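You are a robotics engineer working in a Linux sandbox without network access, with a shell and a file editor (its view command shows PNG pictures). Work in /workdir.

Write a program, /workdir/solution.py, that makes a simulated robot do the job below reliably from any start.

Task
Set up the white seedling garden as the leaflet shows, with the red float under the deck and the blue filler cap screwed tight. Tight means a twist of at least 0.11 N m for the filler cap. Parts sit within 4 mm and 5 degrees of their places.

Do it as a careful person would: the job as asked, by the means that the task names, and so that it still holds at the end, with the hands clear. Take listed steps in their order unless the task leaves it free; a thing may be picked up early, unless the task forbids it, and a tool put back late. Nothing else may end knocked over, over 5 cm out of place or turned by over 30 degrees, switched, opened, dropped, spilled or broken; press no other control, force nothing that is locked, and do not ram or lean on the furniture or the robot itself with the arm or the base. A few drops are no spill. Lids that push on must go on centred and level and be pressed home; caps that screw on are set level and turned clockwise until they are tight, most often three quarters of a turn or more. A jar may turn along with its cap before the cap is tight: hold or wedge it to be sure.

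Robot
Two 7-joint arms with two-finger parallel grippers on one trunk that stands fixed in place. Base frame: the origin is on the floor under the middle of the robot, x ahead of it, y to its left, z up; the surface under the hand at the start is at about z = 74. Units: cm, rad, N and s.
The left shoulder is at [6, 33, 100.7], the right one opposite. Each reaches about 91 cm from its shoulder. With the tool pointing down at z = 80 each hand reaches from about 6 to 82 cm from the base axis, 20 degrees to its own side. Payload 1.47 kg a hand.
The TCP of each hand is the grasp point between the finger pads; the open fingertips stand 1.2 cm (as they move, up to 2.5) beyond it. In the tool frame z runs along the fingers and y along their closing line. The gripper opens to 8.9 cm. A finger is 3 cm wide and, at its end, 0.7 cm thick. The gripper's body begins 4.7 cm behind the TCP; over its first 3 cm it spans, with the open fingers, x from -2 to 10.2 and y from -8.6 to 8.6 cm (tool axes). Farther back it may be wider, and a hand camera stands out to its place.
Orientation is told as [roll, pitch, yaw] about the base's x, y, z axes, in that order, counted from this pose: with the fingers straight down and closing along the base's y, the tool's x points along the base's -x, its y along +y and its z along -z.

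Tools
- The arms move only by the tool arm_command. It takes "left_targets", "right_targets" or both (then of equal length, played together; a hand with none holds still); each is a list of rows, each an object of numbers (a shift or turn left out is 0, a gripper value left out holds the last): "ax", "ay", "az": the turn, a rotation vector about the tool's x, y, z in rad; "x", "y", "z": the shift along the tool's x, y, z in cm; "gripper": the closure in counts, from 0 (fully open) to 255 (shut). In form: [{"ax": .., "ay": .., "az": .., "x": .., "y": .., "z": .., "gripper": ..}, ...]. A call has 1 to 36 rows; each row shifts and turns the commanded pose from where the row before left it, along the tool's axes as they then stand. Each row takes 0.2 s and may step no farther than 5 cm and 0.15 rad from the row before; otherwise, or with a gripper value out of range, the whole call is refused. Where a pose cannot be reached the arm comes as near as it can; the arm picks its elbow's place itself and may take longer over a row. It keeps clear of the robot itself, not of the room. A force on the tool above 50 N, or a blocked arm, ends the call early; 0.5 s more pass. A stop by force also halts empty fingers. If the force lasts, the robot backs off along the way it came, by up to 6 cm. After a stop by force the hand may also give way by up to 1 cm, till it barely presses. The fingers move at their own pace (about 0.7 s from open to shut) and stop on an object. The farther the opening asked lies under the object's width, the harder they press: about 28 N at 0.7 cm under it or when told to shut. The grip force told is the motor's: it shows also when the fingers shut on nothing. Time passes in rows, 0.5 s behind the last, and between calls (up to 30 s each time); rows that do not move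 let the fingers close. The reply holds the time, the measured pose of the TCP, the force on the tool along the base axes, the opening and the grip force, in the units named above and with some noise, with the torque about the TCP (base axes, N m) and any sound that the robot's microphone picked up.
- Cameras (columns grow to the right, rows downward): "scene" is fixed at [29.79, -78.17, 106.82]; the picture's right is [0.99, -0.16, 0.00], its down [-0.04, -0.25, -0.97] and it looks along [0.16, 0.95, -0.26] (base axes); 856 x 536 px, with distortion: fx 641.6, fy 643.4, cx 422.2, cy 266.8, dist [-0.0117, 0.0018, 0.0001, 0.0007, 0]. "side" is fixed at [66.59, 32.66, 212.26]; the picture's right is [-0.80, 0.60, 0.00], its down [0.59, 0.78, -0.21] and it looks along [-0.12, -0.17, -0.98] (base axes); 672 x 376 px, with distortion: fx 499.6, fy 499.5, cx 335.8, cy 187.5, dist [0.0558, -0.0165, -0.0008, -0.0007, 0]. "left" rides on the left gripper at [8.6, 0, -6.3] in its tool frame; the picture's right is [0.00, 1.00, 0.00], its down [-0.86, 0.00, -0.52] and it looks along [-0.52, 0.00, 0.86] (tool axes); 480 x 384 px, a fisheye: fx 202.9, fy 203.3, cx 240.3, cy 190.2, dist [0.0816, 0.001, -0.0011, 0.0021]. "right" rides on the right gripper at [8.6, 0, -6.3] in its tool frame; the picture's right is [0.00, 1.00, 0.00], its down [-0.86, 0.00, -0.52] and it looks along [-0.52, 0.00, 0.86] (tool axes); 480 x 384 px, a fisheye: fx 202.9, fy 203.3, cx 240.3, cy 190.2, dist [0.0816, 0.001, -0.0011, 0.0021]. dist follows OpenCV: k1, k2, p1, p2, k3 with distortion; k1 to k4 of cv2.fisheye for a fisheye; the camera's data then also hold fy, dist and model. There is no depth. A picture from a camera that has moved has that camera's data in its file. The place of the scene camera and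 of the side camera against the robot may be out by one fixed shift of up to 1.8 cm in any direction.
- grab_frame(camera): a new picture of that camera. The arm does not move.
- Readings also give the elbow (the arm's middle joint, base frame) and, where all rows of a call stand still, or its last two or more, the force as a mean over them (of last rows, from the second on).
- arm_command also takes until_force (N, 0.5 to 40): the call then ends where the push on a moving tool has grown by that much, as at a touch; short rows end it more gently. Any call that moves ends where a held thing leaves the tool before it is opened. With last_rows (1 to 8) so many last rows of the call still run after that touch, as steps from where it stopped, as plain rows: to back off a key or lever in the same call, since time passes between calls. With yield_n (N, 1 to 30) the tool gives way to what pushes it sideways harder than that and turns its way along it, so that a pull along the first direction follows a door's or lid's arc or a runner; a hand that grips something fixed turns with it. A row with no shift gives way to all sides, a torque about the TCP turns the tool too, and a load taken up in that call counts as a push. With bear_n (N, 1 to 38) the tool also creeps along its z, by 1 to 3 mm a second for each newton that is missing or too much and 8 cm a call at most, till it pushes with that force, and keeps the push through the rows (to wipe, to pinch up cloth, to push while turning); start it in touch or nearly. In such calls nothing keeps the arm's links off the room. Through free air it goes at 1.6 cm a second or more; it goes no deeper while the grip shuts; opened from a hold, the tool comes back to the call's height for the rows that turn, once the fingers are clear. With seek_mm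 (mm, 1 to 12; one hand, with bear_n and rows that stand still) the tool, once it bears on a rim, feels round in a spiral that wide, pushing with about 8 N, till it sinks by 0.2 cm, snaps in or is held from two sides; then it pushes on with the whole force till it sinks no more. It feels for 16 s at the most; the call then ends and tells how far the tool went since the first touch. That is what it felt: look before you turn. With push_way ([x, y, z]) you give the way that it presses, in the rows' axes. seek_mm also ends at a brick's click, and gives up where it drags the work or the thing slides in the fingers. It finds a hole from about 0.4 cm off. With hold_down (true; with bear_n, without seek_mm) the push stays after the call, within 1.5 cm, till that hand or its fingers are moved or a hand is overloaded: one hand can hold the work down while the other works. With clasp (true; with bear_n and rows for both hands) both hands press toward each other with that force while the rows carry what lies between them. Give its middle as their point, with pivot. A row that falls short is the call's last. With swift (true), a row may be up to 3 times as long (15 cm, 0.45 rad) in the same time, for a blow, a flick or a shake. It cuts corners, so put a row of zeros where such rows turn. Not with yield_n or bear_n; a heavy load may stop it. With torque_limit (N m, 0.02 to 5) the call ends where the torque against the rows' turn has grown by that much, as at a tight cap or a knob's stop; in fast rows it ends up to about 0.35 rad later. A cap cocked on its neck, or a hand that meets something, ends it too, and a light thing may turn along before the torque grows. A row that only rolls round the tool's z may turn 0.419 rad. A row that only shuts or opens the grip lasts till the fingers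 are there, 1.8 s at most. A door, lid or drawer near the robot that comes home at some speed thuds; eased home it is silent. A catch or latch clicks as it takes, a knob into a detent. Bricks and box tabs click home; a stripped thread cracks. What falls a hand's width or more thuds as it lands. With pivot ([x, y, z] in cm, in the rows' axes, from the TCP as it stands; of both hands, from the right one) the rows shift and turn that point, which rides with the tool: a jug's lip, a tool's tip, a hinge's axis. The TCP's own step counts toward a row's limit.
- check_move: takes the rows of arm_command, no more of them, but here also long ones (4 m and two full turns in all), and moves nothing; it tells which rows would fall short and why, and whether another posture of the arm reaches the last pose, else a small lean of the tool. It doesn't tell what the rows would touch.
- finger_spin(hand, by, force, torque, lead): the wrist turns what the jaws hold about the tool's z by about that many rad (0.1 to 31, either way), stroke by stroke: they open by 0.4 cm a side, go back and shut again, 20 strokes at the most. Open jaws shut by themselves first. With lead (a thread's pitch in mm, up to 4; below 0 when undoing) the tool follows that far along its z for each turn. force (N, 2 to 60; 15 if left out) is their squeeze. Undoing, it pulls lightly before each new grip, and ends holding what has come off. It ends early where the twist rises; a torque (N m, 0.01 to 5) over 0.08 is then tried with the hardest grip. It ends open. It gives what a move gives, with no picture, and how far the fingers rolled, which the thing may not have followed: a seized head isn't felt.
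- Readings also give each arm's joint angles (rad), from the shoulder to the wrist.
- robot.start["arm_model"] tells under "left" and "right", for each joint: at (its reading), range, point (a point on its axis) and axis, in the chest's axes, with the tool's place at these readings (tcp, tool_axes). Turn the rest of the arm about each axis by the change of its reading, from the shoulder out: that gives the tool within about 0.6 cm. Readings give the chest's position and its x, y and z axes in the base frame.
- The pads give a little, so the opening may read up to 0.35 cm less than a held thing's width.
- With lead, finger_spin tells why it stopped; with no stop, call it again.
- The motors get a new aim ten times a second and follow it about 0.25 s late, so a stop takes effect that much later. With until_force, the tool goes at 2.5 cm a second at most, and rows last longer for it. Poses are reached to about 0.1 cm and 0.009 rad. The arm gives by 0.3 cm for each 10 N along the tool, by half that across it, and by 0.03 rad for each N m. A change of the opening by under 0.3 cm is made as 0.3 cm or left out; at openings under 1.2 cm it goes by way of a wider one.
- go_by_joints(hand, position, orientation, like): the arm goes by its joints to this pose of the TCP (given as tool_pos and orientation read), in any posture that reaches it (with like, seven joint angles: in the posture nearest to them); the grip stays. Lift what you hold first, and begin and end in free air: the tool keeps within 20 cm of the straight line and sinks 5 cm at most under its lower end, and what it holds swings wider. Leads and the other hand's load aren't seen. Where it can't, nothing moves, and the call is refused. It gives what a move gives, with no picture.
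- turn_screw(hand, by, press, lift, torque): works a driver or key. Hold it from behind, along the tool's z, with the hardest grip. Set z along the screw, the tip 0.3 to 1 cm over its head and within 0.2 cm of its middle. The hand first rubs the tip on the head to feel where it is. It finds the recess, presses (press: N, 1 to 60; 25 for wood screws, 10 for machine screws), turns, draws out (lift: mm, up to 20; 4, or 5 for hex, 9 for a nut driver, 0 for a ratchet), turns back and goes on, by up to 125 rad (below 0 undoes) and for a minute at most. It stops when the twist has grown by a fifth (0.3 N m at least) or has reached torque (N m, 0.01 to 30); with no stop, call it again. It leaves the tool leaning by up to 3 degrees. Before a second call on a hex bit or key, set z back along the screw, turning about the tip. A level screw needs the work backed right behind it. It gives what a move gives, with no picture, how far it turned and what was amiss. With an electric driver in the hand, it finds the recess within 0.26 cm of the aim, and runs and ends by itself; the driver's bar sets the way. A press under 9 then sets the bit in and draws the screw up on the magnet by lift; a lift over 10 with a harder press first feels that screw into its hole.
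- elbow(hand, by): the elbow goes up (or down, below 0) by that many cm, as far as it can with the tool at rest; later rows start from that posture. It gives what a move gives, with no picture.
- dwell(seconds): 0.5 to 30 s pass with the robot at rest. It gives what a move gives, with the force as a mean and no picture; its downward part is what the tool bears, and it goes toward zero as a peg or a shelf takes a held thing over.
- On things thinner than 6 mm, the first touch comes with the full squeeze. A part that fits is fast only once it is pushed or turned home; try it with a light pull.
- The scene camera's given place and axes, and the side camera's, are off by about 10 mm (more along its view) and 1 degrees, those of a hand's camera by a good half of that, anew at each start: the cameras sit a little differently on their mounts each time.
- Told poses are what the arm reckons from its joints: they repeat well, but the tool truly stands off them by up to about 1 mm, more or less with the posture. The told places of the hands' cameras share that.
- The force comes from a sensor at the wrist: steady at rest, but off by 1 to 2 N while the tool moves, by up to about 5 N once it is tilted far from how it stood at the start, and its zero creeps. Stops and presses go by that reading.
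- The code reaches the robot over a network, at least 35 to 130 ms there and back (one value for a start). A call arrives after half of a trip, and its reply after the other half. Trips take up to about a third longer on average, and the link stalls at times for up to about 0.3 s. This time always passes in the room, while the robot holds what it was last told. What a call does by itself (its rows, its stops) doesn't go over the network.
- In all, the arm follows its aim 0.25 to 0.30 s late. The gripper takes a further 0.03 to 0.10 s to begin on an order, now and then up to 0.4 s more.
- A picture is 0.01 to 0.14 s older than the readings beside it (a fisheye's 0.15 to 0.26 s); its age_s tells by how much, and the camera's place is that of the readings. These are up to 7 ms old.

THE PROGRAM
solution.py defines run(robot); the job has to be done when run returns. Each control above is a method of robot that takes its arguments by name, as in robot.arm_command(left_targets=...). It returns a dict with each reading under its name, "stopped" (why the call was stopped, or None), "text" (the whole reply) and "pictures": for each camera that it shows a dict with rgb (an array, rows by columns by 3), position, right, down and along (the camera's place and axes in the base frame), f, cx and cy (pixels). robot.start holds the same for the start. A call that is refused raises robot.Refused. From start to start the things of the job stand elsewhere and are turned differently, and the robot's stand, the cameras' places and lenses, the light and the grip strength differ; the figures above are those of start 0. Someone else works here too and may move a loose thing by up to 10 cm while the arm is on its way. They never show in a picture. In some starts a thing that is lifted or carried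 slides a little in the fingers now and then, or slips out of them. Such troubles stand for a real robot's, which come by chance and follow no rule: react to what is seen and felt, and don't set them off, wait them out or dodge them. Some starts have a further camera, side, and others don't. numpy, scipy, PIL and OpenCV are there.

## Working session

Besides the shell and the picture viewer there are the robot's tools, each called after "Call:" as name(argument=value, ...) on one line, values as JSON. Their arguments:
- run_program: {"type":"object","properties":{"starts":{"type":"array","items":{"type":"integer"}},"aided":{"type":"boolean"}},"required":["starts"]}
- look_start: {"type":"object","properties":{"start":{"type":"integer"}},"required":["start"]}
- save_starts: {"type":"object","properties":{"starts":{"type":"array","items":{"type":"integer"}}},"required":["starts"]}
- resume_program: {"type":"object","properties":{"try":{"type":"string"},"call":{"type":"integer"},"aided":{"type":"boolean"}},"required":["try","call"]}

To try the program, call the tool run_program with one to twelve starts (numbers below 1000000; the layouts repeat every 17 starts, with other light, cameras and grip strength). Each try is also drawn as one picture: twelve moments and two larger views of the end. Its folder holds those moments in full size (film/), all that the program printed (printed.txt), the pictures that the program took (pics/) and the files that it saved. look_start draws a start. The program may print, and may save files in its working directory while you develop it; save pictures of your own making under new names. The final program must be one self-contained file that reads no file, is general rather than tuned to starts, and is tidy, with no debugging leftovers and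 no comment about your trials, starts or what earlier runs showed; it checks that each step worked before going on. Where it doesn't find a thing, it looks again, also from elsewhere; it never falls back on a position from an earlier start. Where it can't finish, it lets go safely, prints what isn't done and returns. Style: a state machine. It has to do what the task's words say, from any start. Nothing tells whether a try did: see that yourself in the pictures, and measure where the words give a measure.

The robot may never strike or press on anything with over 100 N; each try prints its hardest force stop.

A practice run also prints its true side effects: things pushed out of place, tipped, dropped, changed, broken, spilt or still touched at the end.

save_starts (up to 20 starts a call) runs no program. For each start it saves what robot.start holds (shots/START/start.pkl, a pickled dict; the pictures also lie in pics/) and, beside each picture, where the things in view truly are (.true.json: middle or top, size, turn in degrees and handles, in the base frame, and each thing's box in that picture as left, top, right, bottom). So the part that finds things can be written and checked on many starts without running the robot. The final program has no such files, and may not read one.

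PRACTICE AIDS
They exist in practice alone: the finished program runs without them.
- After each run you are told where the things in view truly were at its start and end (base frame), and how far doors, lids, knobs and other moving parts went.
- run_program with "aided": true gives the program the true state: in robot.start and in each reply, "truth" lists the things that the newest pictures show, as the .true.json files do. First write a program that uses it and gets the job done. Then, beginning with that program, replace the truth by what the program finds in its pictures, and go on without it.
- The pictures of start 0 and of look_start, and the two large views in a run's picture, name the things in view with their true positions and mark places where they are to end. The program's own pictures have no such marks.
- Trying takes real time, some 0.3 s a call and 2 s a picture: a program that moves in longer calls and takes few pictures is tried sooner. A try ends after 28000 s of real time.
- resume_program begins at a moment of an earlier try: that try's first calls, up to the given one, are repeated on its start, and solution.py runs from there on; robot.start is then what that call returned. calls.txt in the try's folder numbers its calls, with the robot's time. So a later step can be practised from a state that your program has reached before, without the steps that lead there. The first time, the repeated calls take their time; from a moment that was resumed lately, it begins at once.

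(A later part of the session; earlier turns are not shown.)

```bash
cd /workdir; ls; wc -l src/*.py dev/*.py; cat build.sh; cat src/a_head.py src/b_shape.py src/c_solid.py
```

```text
__pycache__
base0.py
build.sh
c1.py
dev
fake.py
lay.py
lib.py
m1.py
m2.py
m3.py
mont.py
o1.txt
o2.txt
off.py
p004.pkl
pics
resume.py
runs
shots
show.py
solution.py
src
start0
t1.py
t2.py
t3.py
t4.py
t5.py
t6.py
t7.py
tr.sh
v
vis0.py
   91 src/a_head.py
   73 src/b_shape.py
   67 src/c_solid.py
  153 src/d_parts.py
  120 src/e_arm.py
  203 src/f_sight.py
  229 src/g_hand.py
  176 src/h_room.py
   80 src/i_plan.py
  181 src/j_job.py
  112 dev/log.py
    1 dev/resume.py
   14 dev/survey.py
   10 dev/x.py
   11 dev/y.py
 1521 total
#!/bin/bash
# build.sh [dev files...] : concatenates src/*.py (+ dev files) into solution.py
cd /workdir; cat src/*.py "$@" | cat -s > /tmp/s.py
python3 - <<'P'
import re
s=open('/tmp/s.py').read()
s=re.sub(r'\n+(?=(def |class |# -----))',lambda m:'\n\n\n',s)
s=re.sub(r'(# -----[^\n]*)\n+(?=def |class )',r'\1\n\n',s)
s=re.sub(r'(\n    [^\n]*\n)\n(?=[A-Z#])',r'\1\n\n',s)
open('/workdir/solution.py','w').write(s.rstrip()+'\n')
P
python3 -m py_compile solution.py && wc -l solution.py
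"""Assemble the seedling garden as its leaflet shows.

A state machine takes the leaflet's steps in order: float, deck, filler cap, net cups, plugs,
domes, markers, posts, lamp bar. Parts are found and measured by fitting their shapes to the
hand cameras' pictures, and each step is checked before the next begins. Units: cm, rad, N.
"""
from collections import namedtuple
from contextlib import suppress
from itertools import islice

import cv2
import numpy as np
from scipy import ndimage
from scipy.sparse.csgraph import dijkstra
from scipy.spatial.transform import Rotation

TABLE = 74.0
UP = np.array([0.0, 0.0, 1.0])
TOOL_DOWN = np.diag([-1.0, 1.0, -1.0])
HANDS = ("left", "right")


class Setback(Exception):
    """A step went wrong in a way that another attempt may mend."""


class Unreachable(Setback):
    """An arm has no clear posture or way for a move; it hasn't moved."""


# ---------------------------------------------------------------- poses (4 x 4 matrices)

def turn(vector):
    """The rotation matrix of a rotation vector."""
    return cv2.Rodrigues(np.asarray(vector, float))[0]


def turn_of(matrix):
    """The rotation vector of a rotation matrix or pose."""
    return Rotation.from_matrix(matrix[:3, :3]).as_rotvec()


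def pose(position=(0, 0, 0), rotation=None):
    out = np.eye(4)
    out[:3, 3] = position
    if rotation is not None:
        out[:3, :3] = rotation
    return out


def upright(x, y, z, yaw=0.0):
    return pose((x, y, z), turn((0, 0, yaw)))


def nudge(six):
    """The pose of three shifts and a rotation vector."""
    return pose(six[:3], turn(six[3:]))


def inverse(frame):
    return pose(-frame[:3, :3].T @ frame[:3, 3], frame[:3, :3].T)


def carry(frame, points):
    return np.asarray(points, float) @ frame[:3, :3].T + frame[:3, 3]


def raised(frame, height):
    return pose((0, 0, height)) @ frame


def yaw_of(frame):
    return float(np.arctan2(frame[1, 0], frame[0, 0]))


def lean_of(frame):
    return float(np.arccos(np.clip(frame[2, 2], -1, 1)))


def wrap(angle, period=2 * np.pi):
    return (angle + period / 2) % period - period / 2


def norm(vectors):
    return np.linalg.norm(vectors, axis=-1)


def unit(vectors):
    return vectors / (norm(vectors)[..., None] + 1e-12)


# ---------------------------------------------------------------- shapes as sampled edges

def circle(radius, x=0.0, y=0.0, count=40):
    angle = np.arange(count) * 2 * np.pi / count
    return np.c_[x + radius * np.cos(angle), y + radius * np.sin(angle)]


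def oblong(length, width, x=0.0, y=0.0, corner=0.0):
    """A rectangle's outline, anticlockwise, with rounded corners."""
    points = []
    for k, (sx, sy) in enumerate(((1, 1), (-1, 1), (-1, -1), (1, -1))):
        steps = np.linspace(0.02, 0.98, 3 + int(4 * corner)) if corner else np.array([0.5])
        angle = (k + steps) * np.pi / 2
        points.append(np.c_[x + sx * (length / 2 - corner) + corner * np.cos(angle),
                            y + sy * (width / 2 - corner) + corner * np.sin(angle)])
    return np.vstack(points)


class Edges:
    """Points on a shape's edges, each with its tangent and the normals of its two faces.

    An edge counts where it is on the shape's outline; a painted one wherever its first face
    shows. colour names what is expected on the inner side of the edge; None allows anything.
    """

    def __init__(self, colour, starts, ends, first, second, painted=False, spacing=0.4):
        counts = np.maximum(1, np.round(norm(ends - starts) / spacing).astype(int))
        index = np.repeat(np.arange(len(starts)), counts)
        share = np.concatenate([(np.arange(n) + 0.5) / n for n in counts])[:, None]
        self.colour, self.painted = colour, painted
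        self.points = starts[index] + share * (ends - starts)[index]
        self.tangents = unit(ends - starts)[index]
        self.first, self.second = first[index], second[index]

    def seen_from(self, eye):
        """The visible points, their tangents and the ways that lead out of the colour."""
        one = np.sum(self.first * (eye - self.points), axis=1) > 0
        two = np.sum(self.second * (eye - self.points), axis=1) > 0
        keep = one if self.painted else one != two
        outward = self.second if self.painted else self.first + self.second
        return self.points[keep], self.tangents[keep], outward[keep]


def loft(colour, rings, hole=False, spacing=0.4):
    """The edges of a solid, or of a hole, through outlines at rising heights."""
    grid = np.array([np.c_[outline, np.full(len(outline), z)] for outline, z in rings])
    ahead = np.roll(grid, -1, axis=1)
    sides = unit(np.cross(ahead[:-1] - grid[:-1], grid[1:] - grid[:-1])) * (-1 if hole else 1)
    lid = np.broadcast_to(UP, grid[:1].shape)
    faces = np.concatenate([-lid, sides, lid])
    groups = [(grid, ahead, faces[:-1], faces[1:])]
    if not hole:
        groups.append((grid[:-1], grid[1:], np.roll(sides, 1, axis=1), sides))
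    columns = [np.vstack([group[k].reshape(-1, 3) for group in groups]) for k in range(4)]
    return Edges(colour, *columns, spacing=spacing)


def prism(colour, outline, low, high, **options):
    return loft(colour, [(outline, low), (outline, high)], **options)


def lathe(colour, profile, x=0.0, y=0.0, **options):
    return loft(colour, [(circle(radius, x, y), z) for radius, z in profile], **options)


def painted(colour, outline, z, spacing=0.25):
    """A level outline, seen from above, that has the colour inside."""
    starts = np.c_[outline, np.full(len(outline), z)]
    ends = np.roll(starts, -1, axis=0)
    return Edges(colour, starts, ends, np.broadcast_to(UP, starts.shape),
                 unit(np.cross(ends - starts, UP)), painted=True, spacing=spacing)



# ---------------------------------------------------------------- shapes as solids

Solid = namedtuple("Solid", "frame half radius colour")


def block(length, width, low, high, x=0.0, y=0.0, colour=None):
    """A box. One with a colour serves to spot its thing; if it has no height, for that alone."""
    half = np.array([length, width, high - low]) / 2
    return Solid(pose((x, y, (low + high) / 2)), half, norm(half), colour)


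def peg(radius, low, high, x=0.0, y=0.0, colour=None):
    return block(2 * radius, 2 * radius, low, high, x, y, colour)._replace(radius=radius)


def placed(frame, solids):
    return [solid._replace(frame=frame @ solid.frame) for solid in solids]


def beads(solids):
    """Spheres (x, y, z, radius) that roughly fill the solids."""
    rows = []
    for frame, half, _, _ in (solid for solid in solids if solid.half[2]):
        size = np.clip(half.min(), 0.8, 2.6)
        axes = [np.linspace(-1, 1, int(np.ceil(h / size / 1.3))) * max(h - size, 0) for h in half]
        centres = np.stack(np.meshgrid(*axes), axis=-1).reshape(-1, 3)
        rows.append(np.c_[carry(frame, centres), np.full(len(centres), size)])
    return np.vstack(rows)


class Bodies:
    """Solids, each a box cut to a cylinder about its own z, stacked for many queries at once."""

    def __init__(self, solids):
        solids = [solid for solid in solids if solid.half[2]] or solids
        self.inward = np.array([inverse(solid.frame)[:3] for solid in solids], np.float32)
        self.halves = np.array([solid.half for solid in solids], np.float32).T[..., None]
        self.radii = np.array([solid.radius for solid in solids], np.float32)[:, None]

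    def local(self, points):
        """The points' x, y and z in every solid's own frame."""
        flat = np.reshape(points, (-1, 3)).astype(np.float32)
        return (self.inward[..., :3] @ flat.T + self.inward[..., 3:]).swapaxes(0, 1)

    def distance(self, points):
        """How far each point lies outside the nearest solid; below zero inside one."""
        local = self.local(points)
        x, y, z = np.abs(local) - self.halves
        side = np.hypot(np.maximum(x, 0), np.maximum(y, 0)) + np.minimum(np.maximum(x, y), 0)
        side = np.maximum(side, np.hypot(local[0], local[1]) - self.radii)
        gap = np.hypot(np.maximum(side, 0), np.maximum(z, 0)) + np.minimum(np.maximum(side, z), 0)
        return gap.min(axis=0).reshape(np.shape(points)[:-1])

    def hide(self, eye, points, slack=0.1):
        """Which points lie inside a solid, or behind one as the eye sees it."""
        start = self.local(eye)
        ray = self.local(points) - start + 1e-6
        one, two = (slack - self.halves - start) / ray, (self.halves - slack - start) / ray
        a = ray[0] ** 2 + ray[1] ** 2
        b = start[0] * ray[0] + start[1] * ray[1]
        c = start[0] ** 2 + start[1] ** 2 - (self.radii - slack) ** 2
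        root = np.sqrt(np.maximum(b * b - a * c, 0))
        enter = np.maximum(np.minimum(one, two).max(axis=0), (-b - root) / a)
        leave = np.minimum(np.maximum(one, two).min(axis=0), (-b + root) / a)
        return ((enter < leave) & (enter > 0) & (enter < 1)).any(axis=0)
```

```bash
cd /workdir; cat src/d_parts.py src/e_arm.py
```

```text
# ---------------------------------------------------------------- the parts

# Colours as log(red / green), log(green / blue) and 0.3 log(brightness), less the table's.
COLOURS = {
    "white": (-0.23, -0.28, 0.1), "slate": (-0.37, -0.25, -0.14), "black": (-0.17, -0.24, -0.45),
    "brown": (0.13, 0.15, -0.42), "clear": (-0.17, -0.2, 0.07), "red": (1.0, -0.12, -0.17),
    "blue": (-0.7, -0.84, -0.05), "green": (-0.57, 0.38, -0.12), "purple": (0.1, -0.75, -0.15),
    "yellow": (0.0, 1.15, -0.08)}

# The fingertips reach down to point and close over width, starting from opening. At yaw 0
# they close along the part's y.
Grip = namedtuple("Grip", "point yaw width opening")
# A kind looks the same in so many places in one turn about its z; ROUND stands for any turn.
Kind = namedtuple("Kind", "name solids edges places grips", defaults=(1, ()))
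ROUND = 24

HOLE_XS, HOLE_Y, RAIL_Y = (-6.8, 0.0, 6.8), 1.2, -3.8
STEM_X, NECK_X, SOCKET_X = -12.2, 12.2, 16.3
PLATE, RAIL_TOP, NECK_TOP = 0.4, 1.9, 2.2
FLOOR, LEDGE, RIM, SOCKET_TOP = 0.55, 6.0, 7.0, 6.5

TANK = Kind(
    "tank",
    [block(30, 11, RIM, RIM, colour="white"), block(30, 11, 0, FLOOR),
     peg(1.6, FLOOR, 2.0, STEM_X, HOLE_Y)]
    + [block(29.6, 0.7, 0, RIM, y=y) for y in (-5.15, 5.15)]
    + [block(0.7, 10.6, 0, RIM, x) for x in (-14.65, 14.65)]
    + [peg(1.37, 0, SOCKET_TOP, x) for x in (-SOCKET_X, SOCKET_X)],
    [prism("white", oblong(30, 11, corner=0.4), 0, RIM),
     prism("slate", circle(1.6, STEM_X, HOLE_Y, 24), 0.5, 2.0, spacing=0.2)]
    + [prism("white", circle(1.37, x, 0, 24), 0, SOCKET_TOP) for x in (-SOCKET_X, SOCKET_X)])

DECK = Kind(
    "deck",
    [block(29.3, 10.3, 0, PLATE, colour="slate"), block(18.6, 1.25, PLATE, RAIL_TOP, y=RAIL_Y),
     peg(1.45, PLATE, NECK_TOP, NECK_X, HOLE_Y)],
    [prism("slate", oblong(29.3, 10.3), 0, PLATE),
     prism("slate", circle(0.7, STEM_X, HOLE_Y, 16), 0, PLATE, hole=True),
     painted("black", circle(1.05, NECK_X, HOLE_Y, 24), NECK_TOP)]
    + [prism("slate", circle(2.15, x, HOLE_Y), 0, PLATE, hole=True) for x in HOLE_XS]
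    + [painted("black", oblong(2.55, 0.6, x, RAIL_Y), RAIL_TOP) for x in HOLE_XS],
    grips=[Grip((x, RAIL_Y, 1.2), yaw, 1.25, 3.0) for x in (0, -3.4, 3.4)
           for yaw in (0, np.pi)])

FLOAT = Kind(
    "float", [peg(1.2, 0, 1.75, colour="red"), peg(0.3, 1.75, 8.1, colour="red")],
    [lathe("red", [(1.2, 0), (1.2, 1.75)]), lathe("red", [(0.3, 1.75), (0.3, 8.1)], spacing=0.25)],
    ROUND, [Grip((0, 0, 5.9), 0, 0.6, 2.6)])

CAP = Kind(
    "cap", [peg(1.76, 0, 1.77, colour="blue")], [lathe("blue", [(1.76, 0), (1.76, 1.77)])],
    ROUND, [Grip((0, 0, 0.7), 0, 3.5, 5.2)])

CUP = Kind(
    "net cup",
    [peg(1.52, 0, 3.7, colour="black"), peg(1.85, 2.4, 3.7), peg(2.55, 3.7, 4.0, colour="black"), peg(2.12, 4.0, 5.0)],
    [lathe("black", [(1.45, 0), (2.0, 3.7)]), lathe("black", [(2.55, 3.7), (2.55, 4.0)]),
     lathe("black", [(2.12, 4.0), (2.12, 5.0)])],
    ROUND, [Grip((0, 0, 3.1), 0, 5.1, 6.6)])

PLUG = Kind(
    "plug", [peg(1.33, 0, 3.5, colour="brown"), peg(1.58, 3.5, 5.2, colour="brown"),
             peg(1.0, 5.8, 6.6, colour="green")],
    [lathe("brown", [(1.25, 0), (1.65, 5.2)])], ROUND, [Grip((0, 0, 4.2), 0, 3.3, 4.9)])

DOME = Kind(
    "dome", [peg(2.5, 0, 4.5, colour="clear")],
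    [lathe("clear", [(2.5, 0), (2.5, 4.2), (2.25, 4.5)])], ROUND, [Grip((0, 0, 1.8), 0, 5.0, 6.6)])

MARKERS = [Kind(
    colour + " marker", [block(2.4, 0.3, 0, 2.0), block(2.4, 0.3, 2.0, 4.6, colour=colour)],
    [prism(colour, oblong(2.4, 0.3), 0, 4.6, spacing=0.2)], 2,
    [Grip((0, 0, 2.6), np.pi / 2, 2.4, 3.8)]) for colour in ("green", "purple", "yellow")]

POST = Kind(
    "post", [peg(0.7, 0, 17)], [lathe(None, [(0.7, 0), (0.7, 17)])],
    ROUND, [Grip((0, 0, 13.5), 0, 1.4, 3.2)])

BAR = Kind(
    "lamp bar",
    [block(36.4, 4.2, 2.2, 2.2, colour="white"), block(33, 4.2, 1.7, 2.75)]
    + [peg(1.85, 0, 2.75, x) for x in (-SOCKET_X, SOCKET_X)],
    [prism("white", oblong(36.4, 4.2, corner=1.9), 1.7, 2.75)]
    + [prism("slate", circle(1.8, x, 0, 24), 0, 1.7) for x in (-SOCKET_X, SOCKET_X)],
    2, [Grip((x, 0, 1.5), 0, 4.2, 5.2) for x in (0, -3.4, 3.4)])

# The rack's y runs from its markers to its posts.
RACK_MARKERS, RACK_POSTS = (0.0, 5.0, -5.0), ((-2.75, 11.7), (2.75, 11.7))
RACK = Kind("rack", [block(9.5, 23, 0, 1.2, y=2.5), block(10.5, 4.5, 0, 4.0, y=11.7)]
            + [block(4.6, 1.4, 1.2, 2.7, y=y) for y in RACK_MARKERS], [])

# A leaflet leans back, toward its stand's y.
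STAND = Kind("leaflet", [block(40, 13, 0, 4, y=10)] + [
    block(length, 6, 0, 0, length / 2 - 21.15, 3.2, "white") for length in (6, 30)], [])
SHEET = Kind("sheet", [block(42.3, 0.6, 0, 30.2, y=0.3)],
             [prism("white", oblong(42.3, 0.6, y=0.3), 0, 30.2, spacing=0.8)])
SHEET_ON_STAND = pose(rotation=turn((-0.49, 0, 0)))


class Thing:
    """Something in the room. It rides on its base, a thing or a hand, if it has one."""

    def __init__(self, kind, frame=np.eye(4), base=None):
        self.kind, self.name = kind, kind.name
        self.base, self.riders, self.local = None, [], frame
        self.mount(base, frame)

    @property
    def frame(self):
        return self.base.frame @ self.local if self.base else self.local

    @frame.setter
    def frame(self, frame):
        self.local = inverse(self.base.frame) @ frame if self.base else frame

    def mount(self, base, local=None):
        """Let it ride on another base, or on none, where it is or at the given place on it."""
        frame = self.frame
        if self.base:
            self.base.riders.remove(self)
        if base:
            base.riders.append(self)
        self.base = base
        self.frame = frame
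        if local is not None:
            self.local = local

    def root(self):
        return self.base.root() if isinstance(self.base, Thing) else self

    def group(self):
        """The thing and all that rides on it."""
        return [self] + [thing for rider in self.riders for thing in rider.group()]

    def solids(self, origin=np.eye(4)):
        """The solids of its group, as seen from the given frame."""
        return [solid for thing in self.group()
                for solid in placed(inverse(origin) @ thing.frame, thing.kind.solids)]


def loaded_rack():
    rack = Thing(RACK)
    for kind, y in zip(MARKERS, RACK_MARKERS):
        Thing(kind, pose((0, y, 1.2)), rack)
    for x, y in RACK_POSTS:
        Thing(POST, pose((x, y, 1.0)), rack)
    return rack


def leaflet():
    return Thing(SHEET, SHEET_ON_STAND, Thing(STAND)).base


# ---------------------------------------------------------------- the arms' geometry

FULL_OPENING = 8.9
ARM_MARGIN, HAND_MARGIN = 1.5, 0.1
ELBOW_OFFSETS = (0.0, -6.0, 6.0, -12.0, 12.0, -19.0, 19.0)


def fingertip(opening):
    """How far the fingertips stand beyond the TCP."""
    return np.sqrt(5.5 ** 2 - (opening / 2 - 0.9) ** 2) - 3.0


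def finger_beads(opening):
    """Spheres (x, y, z, radius) for the fingers and their knuckles, in the tool frame."""
    tip, y = fingertip(opening), opening / 2
    rows = [(x, y + 0.35, tip - z, 0.4) for x in (-1.1, -0.4, 0.4, 1.1) for z in (0.35, 1.1)]
    rows += [(x, y + 0.7, tip - z, 0.75) for x in (-0.75, 0.75) for z in (2.2, 3.3, 4.4)]
    rows += [(0, y + 1.7, tip - 5.6, 1.5), (0, 4.0 + 0.72 * y, tip - 7.2, 1.6)]
    return np.vstack([rows, np.multiply(rows, (1, -1, 1, 1))])


PALM_BEADS = np.array(
    [(0, y, -7.1, 2.7) for y in (-2.9, 0, 2.9)] + [(0, y, -10.8, 3.2) for y in (-2.3, 2.3)]
    + [(0, y, -15, 3.9) for y in (-1.5, 1.5)]
    + [(-3.8, 0, -9.7, 2.7), (9.3, 0, -8.1, 2.4), (6.8, 0, -10, 1.1), (4.8, 0, -11.3, 1.1)])


class Arm:
    """The kinematics and bulk of one arm, for many postures at once."""

    def __init__(self, start, side):
        model = start["arm_model"][side]
        chest = pose(start["chest position"], np.transpose(start["chest axes"]))
        self.sign = 1 if side == "left" else -1
        self.zero, self.limits = np.array(model["at"]), np.array(model["range"])
        self.points = carry(chest, model["point"])
        self.axes = unit(np.array(model["axis"]) @ chest[:3, :3].T)
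        self.tip = chest @ pose(model["tcp"], turn(turn_of(np.transpose(model["tool_axes"]))))
        self.twists = np.zeros((7, 4, 4))
        self.twists[:, :3, :3] = np.cross(np.eye(3), self.axes[:, None])
        self.twists[:, :3, 3] = np.cross(self.points, self.axes)
        self.shoulder = shoulder = self.points[0]
        elbow, wrist = self.points[3], self.points[4]
        _, back, down, out, rear, across, _ = self.axes * self.sign
        self.bulk = [
            (0, shoulder - 6.5 * back, 5.5), (1, shoulder - 10 * down - 6.5 * back, 5.5),
            (1, shoulder - 19 * down, 5.0), (2, elbow - 3 * out, 5.0),
            (2, elbow - 3 * out + 7 * down, 5.0), (3, elbow + 7.5 * out, 5.0),
            (3, wrist + 27 * rear + 7.5 * out, 4.5), (3, wrist + 27 * rear, 4.5),
            (3, wrist + 17 * rear, 4.3), (4, wrist + 7 * rear + 6 * across, 4.0),
            (4, wrist + 5.5 * across, 4.5), (4, wrist - 1.5 * across, 4.5),
            (6, carry(self.tip, (0, 0, -26)), 4.3), (6, carry(self.tip, (0, 0, -19)), 4.3)]

    def links(self, joints):
        """How each link has moved from the model's posture."""
        angles = (joints - self.zero)[..., None, None]
        links = np.eye(4) + np.sin(angles) * self.twists
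        links += (1 - np.cos(angles)) * (self.twists @ self.twists)
        for k in range(1, 7):
            links[:, k] = links[:, k - 1] @ links[:, k]
        return links

    def tools(self, joints):
        return self.links(joints)[:, 6] @ self.tip

    def spheres(self, joints, hand):
        """The centres and radii of the arm's spheres, followed by those of the hand."""
        links = self.links(joints)
        centres = [links[:, k, :3, :3] @ centre + links[:, k, :3, 3] for k, centre, _ in self.bulk]
        tools = links[:, 6] @ self.tip
        held = hand[:, :3] @ tools[:, :3, :3].swapaxes(1, 2) + tools[:, None, :3, 3]
        radii = np.r_[[radius + ARM_MARGIN for _, _, radius in self.bulk], hand[:, 3] + HAND_MARGIN]
        return np.concatenate([np.stack(centres, axis=1), held], axis=1), radii

    def seeds(self, goals):
        """Elbow-up postures that point toward the goals."""
        away = goals[:, :3, 3] - 24.7 * goals[:, :3, 2] - self.shoulder
        bearing = np.arctan2(away[:, 1], away[:, 0])
        reach = np.clip((norm(away) - 35) / 35, 0, 1)
        joints = np.tile([0.0, -0.4, 0.0, 2.2, 0.0, 1.3, 0.1], (len(goals), 1))
        joints[:, 0] = -self.sign * bearing
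        return joints + reach[:, None] * np.array([0, 1.4, 0, -1.5, 0, -0.2, 0])

    def solve(self, goals, joints, offsets=None):
        """Postures that reach the goals from the given ones, and which of them do.

        With offsets, the elbow is drawn that far sideways out of the arm's upright plane.
        """
        joints = np.array(joints, float)
        sideways = unit(np.cross(UP, goals[:, :3, 3] - 24.7 * goals[:, :3, 2] - self.shoulder))
        for count in range(10 if offsets is None else 22):
            links = self.links(joints)
            tools = links[:, 6] @ self.tip
            axes = np.einsum("nkij,kj->nki", links[..., :3, :3], self.axes)
            points = np.einsum("nkij,kj->nki", links[..., :3, :3], self.points) + links[..., :3, 3]
            sine = np.cross(tools[:, :3, :3], goals[:, :3, :3], axis=1).sum(axis=2) / 2
            cosine = (np.sum(tools[:, :3, :3] * goals[:, :3, :3], axis=(1, 2)) - 1) / 2
            error = np.zeros((len(goals), 7))
            slope = np.zeros((len(goals), 7, 7))
            error[:, :3] = (goals - tools)[:, :3, 3] / 30
            error[:, 3:6] = unit(sine) * np.arctan2(norm(sine), cosine)[:, None]
            slope[..., :3] = np.cross(axes, tools[:, None, :3, 3] - points) / 30
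            slope[..., 3:6] = axes
            if offsets is not None and count < 15:
                swing = np.cross(axes[:, :3], points[:, 3:4] - points[:, :3])
                slope[:, :3, 6] = np.einsum("nki,ni->nk", swing, sideways) / 120
                error[:, 6] = (offsets - np.sum((points[:, 3] - self.shoulder) * sideways, 1)) / 120
            damping = (2e-4 + 0.03 * norm(error[:, :6]))[:, None, None] * np.eye(7)
            step = np.linalg.solve(slope @ slope.swapaxes(1, 2) + damping, slope @ error[..., None])
            joints += step[..., 0] / np.maximum(1, np.abs(step[:, :6]).max(axis=1) / 0.5)
        if offsets is not None:
            joints[:, 6] = wrap(joints[:, 6])
        return joints, (norm(error[:, :6]) < 2e-3) & (self.slack(joints) > 0.12)

    def slack(self, joints):
        """How far the postures are from a joint's limit or from a straight elbow."""
        room = np.minimum(joints - self.limits[:, 0], self.limits[:, 1] - joints)
        return np.minimum(room.min(axis=1), joints[:, 3] - 0.58)
```

```bash
cd /workdir; cat src/f_sight.py src/g_hand.py
```

```text
# ---------------------------------------------------------------- seeing

CELL = 0.5
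GRID = np.stack(np.meshgrid(np.arange(15, 105, CELL), np.arange(-75, 75, CELL), indexing="ij"), -1)
DRAWS = np.random.default_rng(0).uniform(-2, 2, (1500, 12))

# share: how much of the edges that should show was found; count: how many points that is.
Match = namedtuple("Match", "frame share count correction spread")


def tint(colours):
    red, green, blue = np.moveaxis(np.log(np.maximum(colours, 0) + 6), -1, 0)
    return np.stack([red - green, green - blue, 0.1 * (red + green + blue)], axis=-1)


class View:
    """A picture from a hand's fisheye camera."""

    def __init__(self, hand, picture):
        self.hand = hand
        axes = np.transpose([picture["right"], picture["down"], picture["along"]])
        self.told = pose(picture["position"], turn(turn_of(axes)))
        self.focus = np.array([picture["f"], picture["fy"]])
        self.centre = np.array([picture["cx"], picture["cy"]])
        self.lens = np.r_[picture["dist"][::-1], 1.0]
        self.colours = cv2.GaussianBlur(picture["rgb"].astype(np.float32), (0, 0), 0.6)
        self.free = np.zeros(self.colours.shape[:2], np.uint8)
        cv2.circle(self.free, self.centre.astype(int), 228, 1, -1)
        self.free[:6] = self.free[325:] = 0
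        fingers = finger_beads(hand.opening)
        centres = carry(hand.frame, fingers[:, :3])
        sizes = self.focus[0] * (fingers[:, 3] + hand.doubt) / norm(centres - self.camera[:3, 3])
        for pixel, size in zip(self.project(centres), sizes):
            cv2.circle(self.free, pixel.astype(int), int(1.15 * size), 0, -1)

    @property
    def camera(self):
        return self.told @ self.hand.correction

    def project(self, points, camera=None):
        camera = self.camera if camera is None else camera
        local = (points - camera[:3, 3]) @ camera[:3, :3]
        angle = np.arctan2(norm(local[..., :2]), local[..., 2])
        bent = angle * np.polyval(self.lens, angle ** 2)
        return self.centre + self.focus * unit(local[..., :2]) * bent[..., None]

    def sample(self, pixels):
        return cv2.remap(self.colours, pixels.astype(np.float32), None, cv2.INTER_CUBIC)

    def shows(self, points, scenery):
        """Which points are in the picture and hidden neither by the hand nor by the scenery."""
        pixels = np.clip(self.project(points), 0, np.subtract(self.free.shape[::-1], 1)).astype(int)
        shown = self.free[pixels[..., 1], pixels[..., 0]] > 0
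        if scenery and shown.any():
            shown[shown] = ~scenery.hide(self.camera[:3, 3], points[shown])
        return shown

    def plan(self, grid, z, scenery=None):
        """The tints seen at a level grid of points, and which of the points show."""
        points = np.dstack([grid, np.full(grid.shape[:2], z)])
        return tint(self.sample(self.project(points))) - self.hand.wood, self.shows(points, scenery)

    def edge_profiles(self, points, tangents, outward, colours, reach):
        """Scan across expected edges, in half pixels: their normals, where edges are, how sure."""
        pixels = self.project(points)
        along = unit(self.project(points + 0.01 * tangents) - pixels)
        normals = along[:, ::-1] * (1, -1)
        leaving = np.sum(normals * (self.project(points + 0.01 * outward) - pixels), axis=1)
        normals *= np.where(leaving < 0, -1, 1)[:, None]
        steps = np.arange(-2 * reach - 4, 2 * reach + 5) / 2
        lines = pixels[:, None] + steps[:, None] * normals[:, None]
        profile = sum(self.sample(lines + k * along[:, None]) for k in (-1, 0, 1)) / 3
        contrast = norm(profile[:, 2:] - profile[:, :-2])
        before, peak, after = contrast[:, 2:-4], contrast[:, 3:-3], contrast[:, 4:-2]
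        tints = tint(profile) - self.hand.wood
        unlike = norm(tints - colours[:, None])
        step = np.where(np.isnan(unlike[:, :1]), 0.7 * norm(tints[:, 8:] - tints[:, :-8]),
                        unlike[:, 8:] - unlike[:, :-8])
        sure = np.clip(step / 0.08 - 0.3, 0, 1) * np.clip(peak / 4 - 0.3, 0, 1)
        sure *= ((peak >= before) & (peak > after)) * (0.6 + 0.4 * np.tanh(peak / 15))
        places = steps[4:-4] + 0.25 * (before - after) / np.minimum(before - 2 * peak + after, -1e-6)
        return normals, places, sure


def visible_edges(thing, view, scenery, alone):
    """Points, tangents, outward ways and colours of the edges that a view should show."""
    rows = []
    for part in [thing] if alone else thing.group():
        frame = part.frame
        for edges in part.kind.edges:
            points, tangents, outward = edges.seen_from(carry(inverse(frame), view.camera[:3, 3]))
            colours = np.tile(COLOURS.get(edges.colour, (np.nan,) * 3), (len(points), 1))
            rows.append(np.c_[carry(frame, points), tangents @ frame[:3, :3].T,
                              outward @ frame[:3, :3].T, colours])
    rows = np.vstack(rows)
    return np.hsplit(rows[view.shows(rows[:, :3], scenery)], 4)


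def scan(thing, views, others, pivot, spread, widest, alone):
    """Edge profiles in all views, with how each point would shift for each unknown."""
    scenery = Bodies(others + thing.solids())
    found = []
    for view in views:
        points, *rest = visible_edges(thing, view, scenery, alone)
        if len(points) < 8:
            continue
        normals, places, sure = view.edge_profiles(points, *rest, widest)
        pixels, slopes = view.project(points), []
        for column in spread.T * 0.01:
            moved = carry(pivot @ nudge(column[:6]) @ inverse(pivot), points)
            shifted = view.project(moved, view.camera @ nudge(column[6:]))
            slopes.append(np.sum((shifted - pixels) * normals, axis=1) / 0.01)
        found.append((np.transpose(slopes), places, sure))
    return [np.vstack(column) for column in zip(*found)]


def vote(slopes, sure):
    """The values of the unknowns, out of many drawn, that bring most points near an edge."""
    some = slice(None, None, 1 + len(slopes) // 400)
    slopes, best = slopes[some], np.zeros(slopes.shape[1])
    for scale, width in ((1.0, 3.0), (0.25, 1.5)):
        heat = ndimage.grey_dilation(sure[some], structure=-0.3 * (np.arange(-6, 7)[None] / width) ** 2)
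        heat = np.pad(np.maximum(heat, 0), ((0, 0), (1, 1)))
        draws = np.vstack([best, best + scale * DRAWS[:, :len(best)]])
        index = np.clip(np.rint(2 * draws @ slopes.T) + heat.shape[1] // 2, 0, heat.shape[1] - 1)
        scores = heat[np.arange(len(slopes)), index.astype(int)].mean(axis=1)
        best = draws[np.argmax(scores - 0.004 * np.sum(draws ** 2, axis=1))]
    return best


def fit(thing, views, others, spread, pivot=None, alone=False):
    """Fit the edges of a thing, and of its riders, to the views. Nothing is changed.

    spread tells how far the thing may be off: six amounts for shifts and turns in the pivot
    frame, or a matrix whose columns also hold six for the camera's mount. others are solids
    that may hide it.
    """
    if np.ndim(spread) == 1:
        spread = np.eye(12, 6)[:, np.flatnonzero(spread)] * np.extract(spread, spread)
    pivot = thing.frame if pivot is None else pivot
    frame, hand = thing.frame, views[0].hand
    correction, total = hand.correction, np.zeros(spread.shape[1])
    match = Match(frame, 0.0, 0, correction, spread)
    for round_ in range(3):
        scanned = scan(thing, views, others, pivot, spread, 4 if round_ else 24, alone)
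        if not scanned:
            break
        slopes, places, sure = scanned
        change = np.zeros_like(total) if round_ else vote(slopes, sure)
        for width in (2.0, 1.5, 1.0, 0.8):
            misses = places - (slopes @ change)[:, None]
            nearest = np.argmax(sure * np.exp(-0.5 * (misses / (1.5 * width)) ** 2), axis=1)[:, None]
            miss, trust = (np.take_along_axis(a, nearest, 1)[:, 0] for a in (misses, sure))
            weights = trust / (1 + (miss / width) ** 2) ** 2
            firmness = slopes.T @ (slopes * weights[:, None]) + np.eye(len(total))
            change += np.linalg.solve(firmness, slopes.T @ (weights * miss) - total - change)
        total += change
        shift = spread @ total
        thing.frame = pivot @ nudge(shift[:6]) @ inverse(pivot) @ frame
        hand.correction = correction @ nudge(shift[6:])
        hits = np.minimum(trust / 0.5, 1) * np.exp(-0.5 * miss ** 2)
        match = Match(thing.frame, hits.mean(), hits.sum(), hand.correction,
                      spread @ np.linalg.cholesky(np.linalg.inv(firmness)))
    thing.frame, hand.correction = frame, correction
    return match


def likeness(views, grid, z, colour, scenery):
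    """How much each point of a level grid looks like the colour, over all views that show it."""
    total, count = 0.0, 0.3
    for view in views:
        tints, shown = view.plan(grid, z, scenery)
        like = 1 - norm(tints - COLOURS[colour]) / norm(np.array(COLOURS[colour]))
        total, count = total + shown * np.clip(like, 0, 0.7) / 0.7, count + shown
    return (total / count).astype(np.float32)


def spot(thing, views, others, rest, area, yaws=None):
    """Frames at which the colours in the views suggest the thing, resting in the given way."""
    (x0, x1), (y0, y1) = area
    rows, columns = (np.flatnonzero((axis >= low) & (axis <= high)) for axis, low, high
                     in ((GRID[:, 0, 0], x0, x1), (GRID[0, :, 1], y0, y1)))
    grid, scenery = GRID[np.ix_(rows, columns)], Bodies(others) if others else None
    marks = placed(rest, [solid for solid in thing.solids(thing.frame) if solid.colour])
    plans = [likeness(views, grid, mark.frame[2, 3], mark.colour, scenery) for mark in marks]
    size = int(max(norm(mark.frame[:2, 3]) + norm(mark.half) for mark in marks) / CELL) + 6
    window = np.stack(np.mgrid[-size:size + 1, -size:size + 1], axis=-1) * CELL
    if yaws is None:
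        places = thing.kind.places if rest[2, 2] ** 2 > 0.9 else 1
        yaws = np.arange(0, 2 * np.pi / places, 0.3 if size < 16 or places == ROUND else 0.1)
    scores = np.zeros((len(yaws),) + grid.shape[:2], np.float32)
    for score, yaw in zip(scores, yaws):
        for mark, plan in zip(placed(upright(0, 0, 0, yaw), marks), plans):
            gap = Bodies([mark]).distance(np.dstack([window, np.full(window.shape[:2], mark.frame[2, 3])]))
            inside, band = gap < 0.2, (gap > 0.5) & (gap < 2.0)
            kernel = (inside / inside.sum() - band / band.sum()) / len(marks)
            score += cv2.filter2D(plan, -1, kernel, borderType=cv2.BORDER_REFLECT)
    near = (np.count_nonzero(yaws < yaws[0] + 1.2), 7, 7)
    peaks = np.argwhere((scores == ndimage.maximum_filter(scores, near, mode="wrap")) & (scores > 0.08))
    peaks = peaks[np.argsort(-scores[tuple(peaks.T)])][:200]
    return [(upright(*grid[i, j], 0, yaws[k]) @ rest, scores[k, i, j]) for k, i, j in peaks]


# ---------------------------------------------------------------- moving a hand

CAMERA_SPOT, CAMERA_LEAN = np.array([8.65, 0.0, -6.3]), 0.544
GRIP_COUNTS = ((0.0, 0.6, 1.2, 2.6, 4.68, 6.81, 8.89), (255, 240, 220, 180, 120, 60, 0))
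MOST_ROWS = 36
CLUTTER = block(200, 300, 0, TABLE + 8.5, x=115)


def rows_between(start, goal, step=4.0):
    """The rows of arm_command that lead straight from one pose to another."""
    spin = turn_of(inverse(start) @ goal)
    shift = start[:3, :3].T @ (goal - start)[:3, 3]
    count = min(int(max(norm(shift) / step, norm(spin) / 0.13)) + 1, MOST_ROWS)
    values = [np.r_[turn(-spin * k / count) @ shift, spin] / count for k in range(count)]
    return [dict(zip(("x", "y", "z", "ax", "ay", "az"), row.tolist())) for row in values]


class Hand:
    """One arm with its gripper and camera."""

    def __init__(self, room, side):
        self.room, self.side, self.riders = room, side, []
        self.arm = Arm(room.readings, side)
        self.home, self.aim = self.joints, self.frame
        self.correction, self.doubt, self.wood = np.eye(4), 0.8, np.zeros(3)

    def reading(self, name):
        return np.array(self.room.readings[f"{self.side}_{name}"], float)

    @property
    def other(self):
        return self.room.hands[self.side == "left"]

    @property
    def frame(self):
        rotation = Rotation.from_euler("xyz", self.reading("orientation")).as_matrix()
        return pose(self.reading("tool_pos"), rotation @ TOOL_DOWN)

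    @property
    def joints(self):
        return self.reading("joint angles")

    @property
    def opening(self):
        return float(self.reading("gripper_width"))

    def beads(self, opening=None):
        return np.vstack([PALM_BEADS, finger_beads(self.opening if opening is None else opening)])

    def solids(self, joints):
        centres, radii = self.arm.spheres(joints[None], self.beads()[::2])
        return [peg(r, z - r, z + r, x, y) for (x, y, z), r in zip(centres[0], radii)]

    # Planning

    def gaps(self, joints, obstacles, spheres):
        """How far each sphere of the arm and hand keeps from the obstacles, in each posture."""
        centres, radii = self.arm.spheres(joints, spheres)
        gaps = obstacles.distance(centres) - radii
        own = len(self.arm.bulk)
        trunk = Bodies([peg(9, 0, self.arm.shoulder[2] + 6, *self.arm.shoulder[:2])])
        gaps[:, own:] = np.minimum(gaps[:, own:], trunk.distance(centres[:, own:]) - radii[own:])
        return gaps

    def postures(self, strokes, obstacles, spheres):
        """For each stroke, a row of tool poses, the cost and first posture of its best way."""
        strokes, ways = np.asarray(strokes), len(ELBOW_OFFSETS)
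        goals, offsets = np.repeat(strokes, ways, axis=0), np.tile(ELBOW_OFFSETS, len(strokes))
        wrists = goals[..., :3, 3] - 24.7 * goals[..., :3, 2]
        alive = np.flatnonzero((norm(wrists - self.arm.shoulder) < 72.5).all(axis=1))
        costs, first = 0.02 * np.abs(offsets), self.arm.seeds(goals[:, 0])
        joints, own = first[alive], len(self.arm.bulk)
        for k in range(goals.shape[1]):
            if not len(alive):
                break
            joints, good = self.arm.solve(goals[alive, k], joints, None if k else offsets[alive])
            if not k:
                first[alive] = joints
                costs[alive] += 0.04 * np.abs(joints - self.joints).sum(axis=1)
            gaps = self.gaps(joints, obstacles, spheres)
            cramped = np.maximum(1 - gaps[:, :own].min(axis=1) / 4, 0) ** 2
            cramped += np.maximum(1 - gaps[:, own:].min(axis=1) / 1.0, 0) ** 2
            cramped += np.maximum(1 - self.arm.slack(joints) / 0.5, 0) ** 2
            cramped += np.maximum(1 - np.abs(joints[:, 5]) / 0.4, 0) ** 2
            costs[alive] += 3 * cramped / goals.shape[1]
            good &= gaps.min(axis=1) > 0
            alive, joints = alive[good], joints[good]
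        costs[np.setdiff1d(np.arange(len(costs)), alive)] = np.inf
        best = np.argmin(costs.reshape(-1, ways), axis=1) + ways * np.arange(len(strokes))
        return costs[best], first[best]

    def swing_room(self, centre, sense, spheres, obstacles):
        """How far the tool can turn about the upright line through a point, up to half a turn."""
        joints, about = self.joints[None], pose(centre)
        for angle in sense * np.arange(1, 22) * 0.15:
            goal = about @ upright(0, 0, 0, angle) @ inverse(about) @ self.frame
            joints, good = self.arm.solve(goal[None], joints)
            if not good[0] or self.gaps(joints, obstacles, spheres).min() < 0:
                break
        return angle - sense * 0.15

    def lifted(self, joints):
        """Postures with the tool raised, and drawn in a little where the arm is stretched."""
        tool = self.arm.tools(joints[None])[0]
        inward = (self.arm.shoulder - tool[:3, 3]) * (1, 1, 0)
        inward = unit(inward) * np.clip((norm(inward) - 55) / 40, 0, 0.4)
        found = []
        for height in (4, 8, 13, 19, 26):
            goal = pose(height * (UP + inward * (height > 4))) @ tool
            (joints,), (good,) = self.arm.solve(goal[None], joints[None])
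            found += [joints] * bool(good)
        return found

    def detours(self, start, goal):
        """High postures between two others, with the elbow in all its places."""
        middle = self.arm.tools((start + goal)[None] / 2)[0]
        spots = [(*middle[:2, 3], middle[2, 3] + 8), (42, 20 * self.arm.sign, TABLE + 40)]
        tools = np.repeat([pose(spot, middle[:3, :3]) for spot in spots], len(ELBOW_OFFSETS), 0)
        joints, _ = self.arm.solve(tools, self.arm.seeds(tools), np.tile(ELBOW_OFFSETS, 2))
        joints[:, 6] = (start[6] + goal[6]) / 2
        return joints[self.arm.slack(joints) > 0.12]

    def route(self, goal):
        """The postures to pass on the way to a goal posture."""
        start, spheres = self.joints, self.beads()
        for load in self.riders:
            spheres = np.vstack([spheres, beads(load.solids(self.frame))])
        solids = self.room.obstacles(self)
        near, wide = Bodies(solids), Bodies(solids + [CLUTTER])
        ends = self.gaps(np.array([start, goal]), near, spheres)
        wanted = np.r_[np.zeros(len(self.arm.bulk)), np.full(len(spheres), 1.5)]
        sides = [[start] + self.lifted(start), [goal] + self.lifted(goal), self.detours(start, goal)]
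        nodes = np.vstack(sides)
        side = np.repeat([0, 1, 2], [len(postures) for postures in sides])
        spans = np.abs(nodes[:, None] - nodes) @ np.array([1, 1, 1, 1, 0.5, 0.5, 0.2])
        lengths, last, passed = spans + 0.3, len(sides[0]), set()

        def passable(a, b):
            shares = np.linspace(0, 1, 4 + int(spans[a, b] / 0.04))[:, None]
            joints = nodes[a] + shares * (nodes[b] - nodes[a])
            path = self.arm.tools(joints)[:, :3, 3]
            if (norm(path - path[0] - shares * (path[-1] - path[0])).max() > 15
                    or path[:, 2].min() < min(path[0, 2], path[-1, 2]) - 3.5):
                return False
            local = side[a] == side[b] < 2 or (norm((path - path[0])[:, :2]).max() < 4 and spans[a, b] < 0.3)
            allowed = np.min([wanted] + [ends[k] - 0.3 for k in {side[a], side[b]} - {2}
                                         if local or {a, b} & {0, last}], axis=0)
            return (self.gaps(joints, near if local else wide, spheres) > allowed).all()

        while True:
            _, before = dijkstra(lengths, indices=last, return_predecessors=True)
            chain = [0]
            while chain[-1] not in (last, -9999):
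                chain.append(before[chain[-1]])
            if chain[-1] != last:
                raise Unreachable(f"the {self.side} arm has no clear way")
            for a, b in zip(chain, chain[1:]):
                if (a, b) not in passed and not passable(a, b):
                    lengths[a, b] = lengths[b, a] = np.inf
                    break
                passed.add((a, b))
            else:
                return nodes[chain[1:]]

    # Acting

    def travel(self, goal):
        """Go to a posture through free air."""
        for joints in self.route(goal):
            tool = self.arm.tools(joints[None])[0]
            angles = Rotation.from_matrix(tool[:3, :3] @ TOOL_DOWN).as_euler("xyz")
            stopped = self.room.call("go_by_joints", hand=self.side, position=tool[:3, 3].tolist(),
                                     orientation=angles.tolist(), like=joints.tolist())
            self.aim = tool
            if stopped:
                raise Setback(f"the {self.side} arm was stopped: {stopped}")

    def command(self, rows, **options):
        """Play rows; tells why they were cut short, if they were."""
        stopped = self.room.call("arm_command", **{self.side + "_targets": rows}, **options)
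        if stopped or "bear_n" in options:
            self.aim = self.frame
        return stopped

    def shift(self, goal, step=4.0, **options):
        """Move the tool straight to a pose."""
        miss = inverse(self.frame) @ self.aim
        start = self.aim if norm(miss[:3, 3]) + 20 * norm(turn_of(miss)) < 0.25 else self.frame
        self.aim = goal
        return self.command(rows_between(start, goal, step), **options)

    def swing(self, centre, angle, step, **options):
        """Turn the tool about the upright line through a point."""
        count = min(int(abs(angle) / step) + 1, MOST_ROWS)
        row = dict(zip(("ax", "ay", "az"), (self.frame[2, :3] * angle / count).tolist()))
        pivot = carry(inverse(self.frame), centre).tolist()
        return self.command([row] * count, pivot=pivot, **options)

    def bearing(self, force):
        """The options that make the tool push straight down with a force."""
        return {"bear_n": force, "push_way": (-self.frame[2, :3]).tolist()}

    def press(self, force, **options):
        return self.command([{"z": 0.0}] * 4, **self.bearing(force), **options)

    def set_opening(self, opening):
        self.command([{"gripper": int(round(np.interp(opening, *GRIP_COUNTS)))}])

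    def picture(self):
        self.room.call("dwell", seconds=0.5)
        return View(self, self.room.robot.grab_frame(camera=self.side)["pictures"][self.side])

    def look_at(self, point, distance, bearings, slants=(0.55, 0.3, 0.75)):
        """Take a picture of a point from the best of the given bearings."""
        tools = []
        for bearing in bearings:
            for slant in slants:
                rotation = turn(bearing * UP) @ turn((0, CAMERA_LEAN - slant, 0)) @ TOOL_DOWN
                sight = rotation @ (-np.sin(CAMERA_LEAN), 0, np.cos(CAMERA_LEAN))
                tools.append([pose(point - distance * sight - rotation @ CAMERA_SPOT, rotation)])
        obstacles = Bodies(self.room.obstacles(self) + [CLUTTER])
        costs, joints = self.postures(tools, obstacles, self.beads() + (0, 0, 0, 1.5))
        costs += np.tile(0.2 * np.arange(len(slants)), len(bearings))
        if np.isinf(costs.min()):
            raise Unreachable(f"the {self.side} camera can't be brought to look at {point.round()}")
        self.travel(joints[np.argmin(costs)])
        return self.picture()
```

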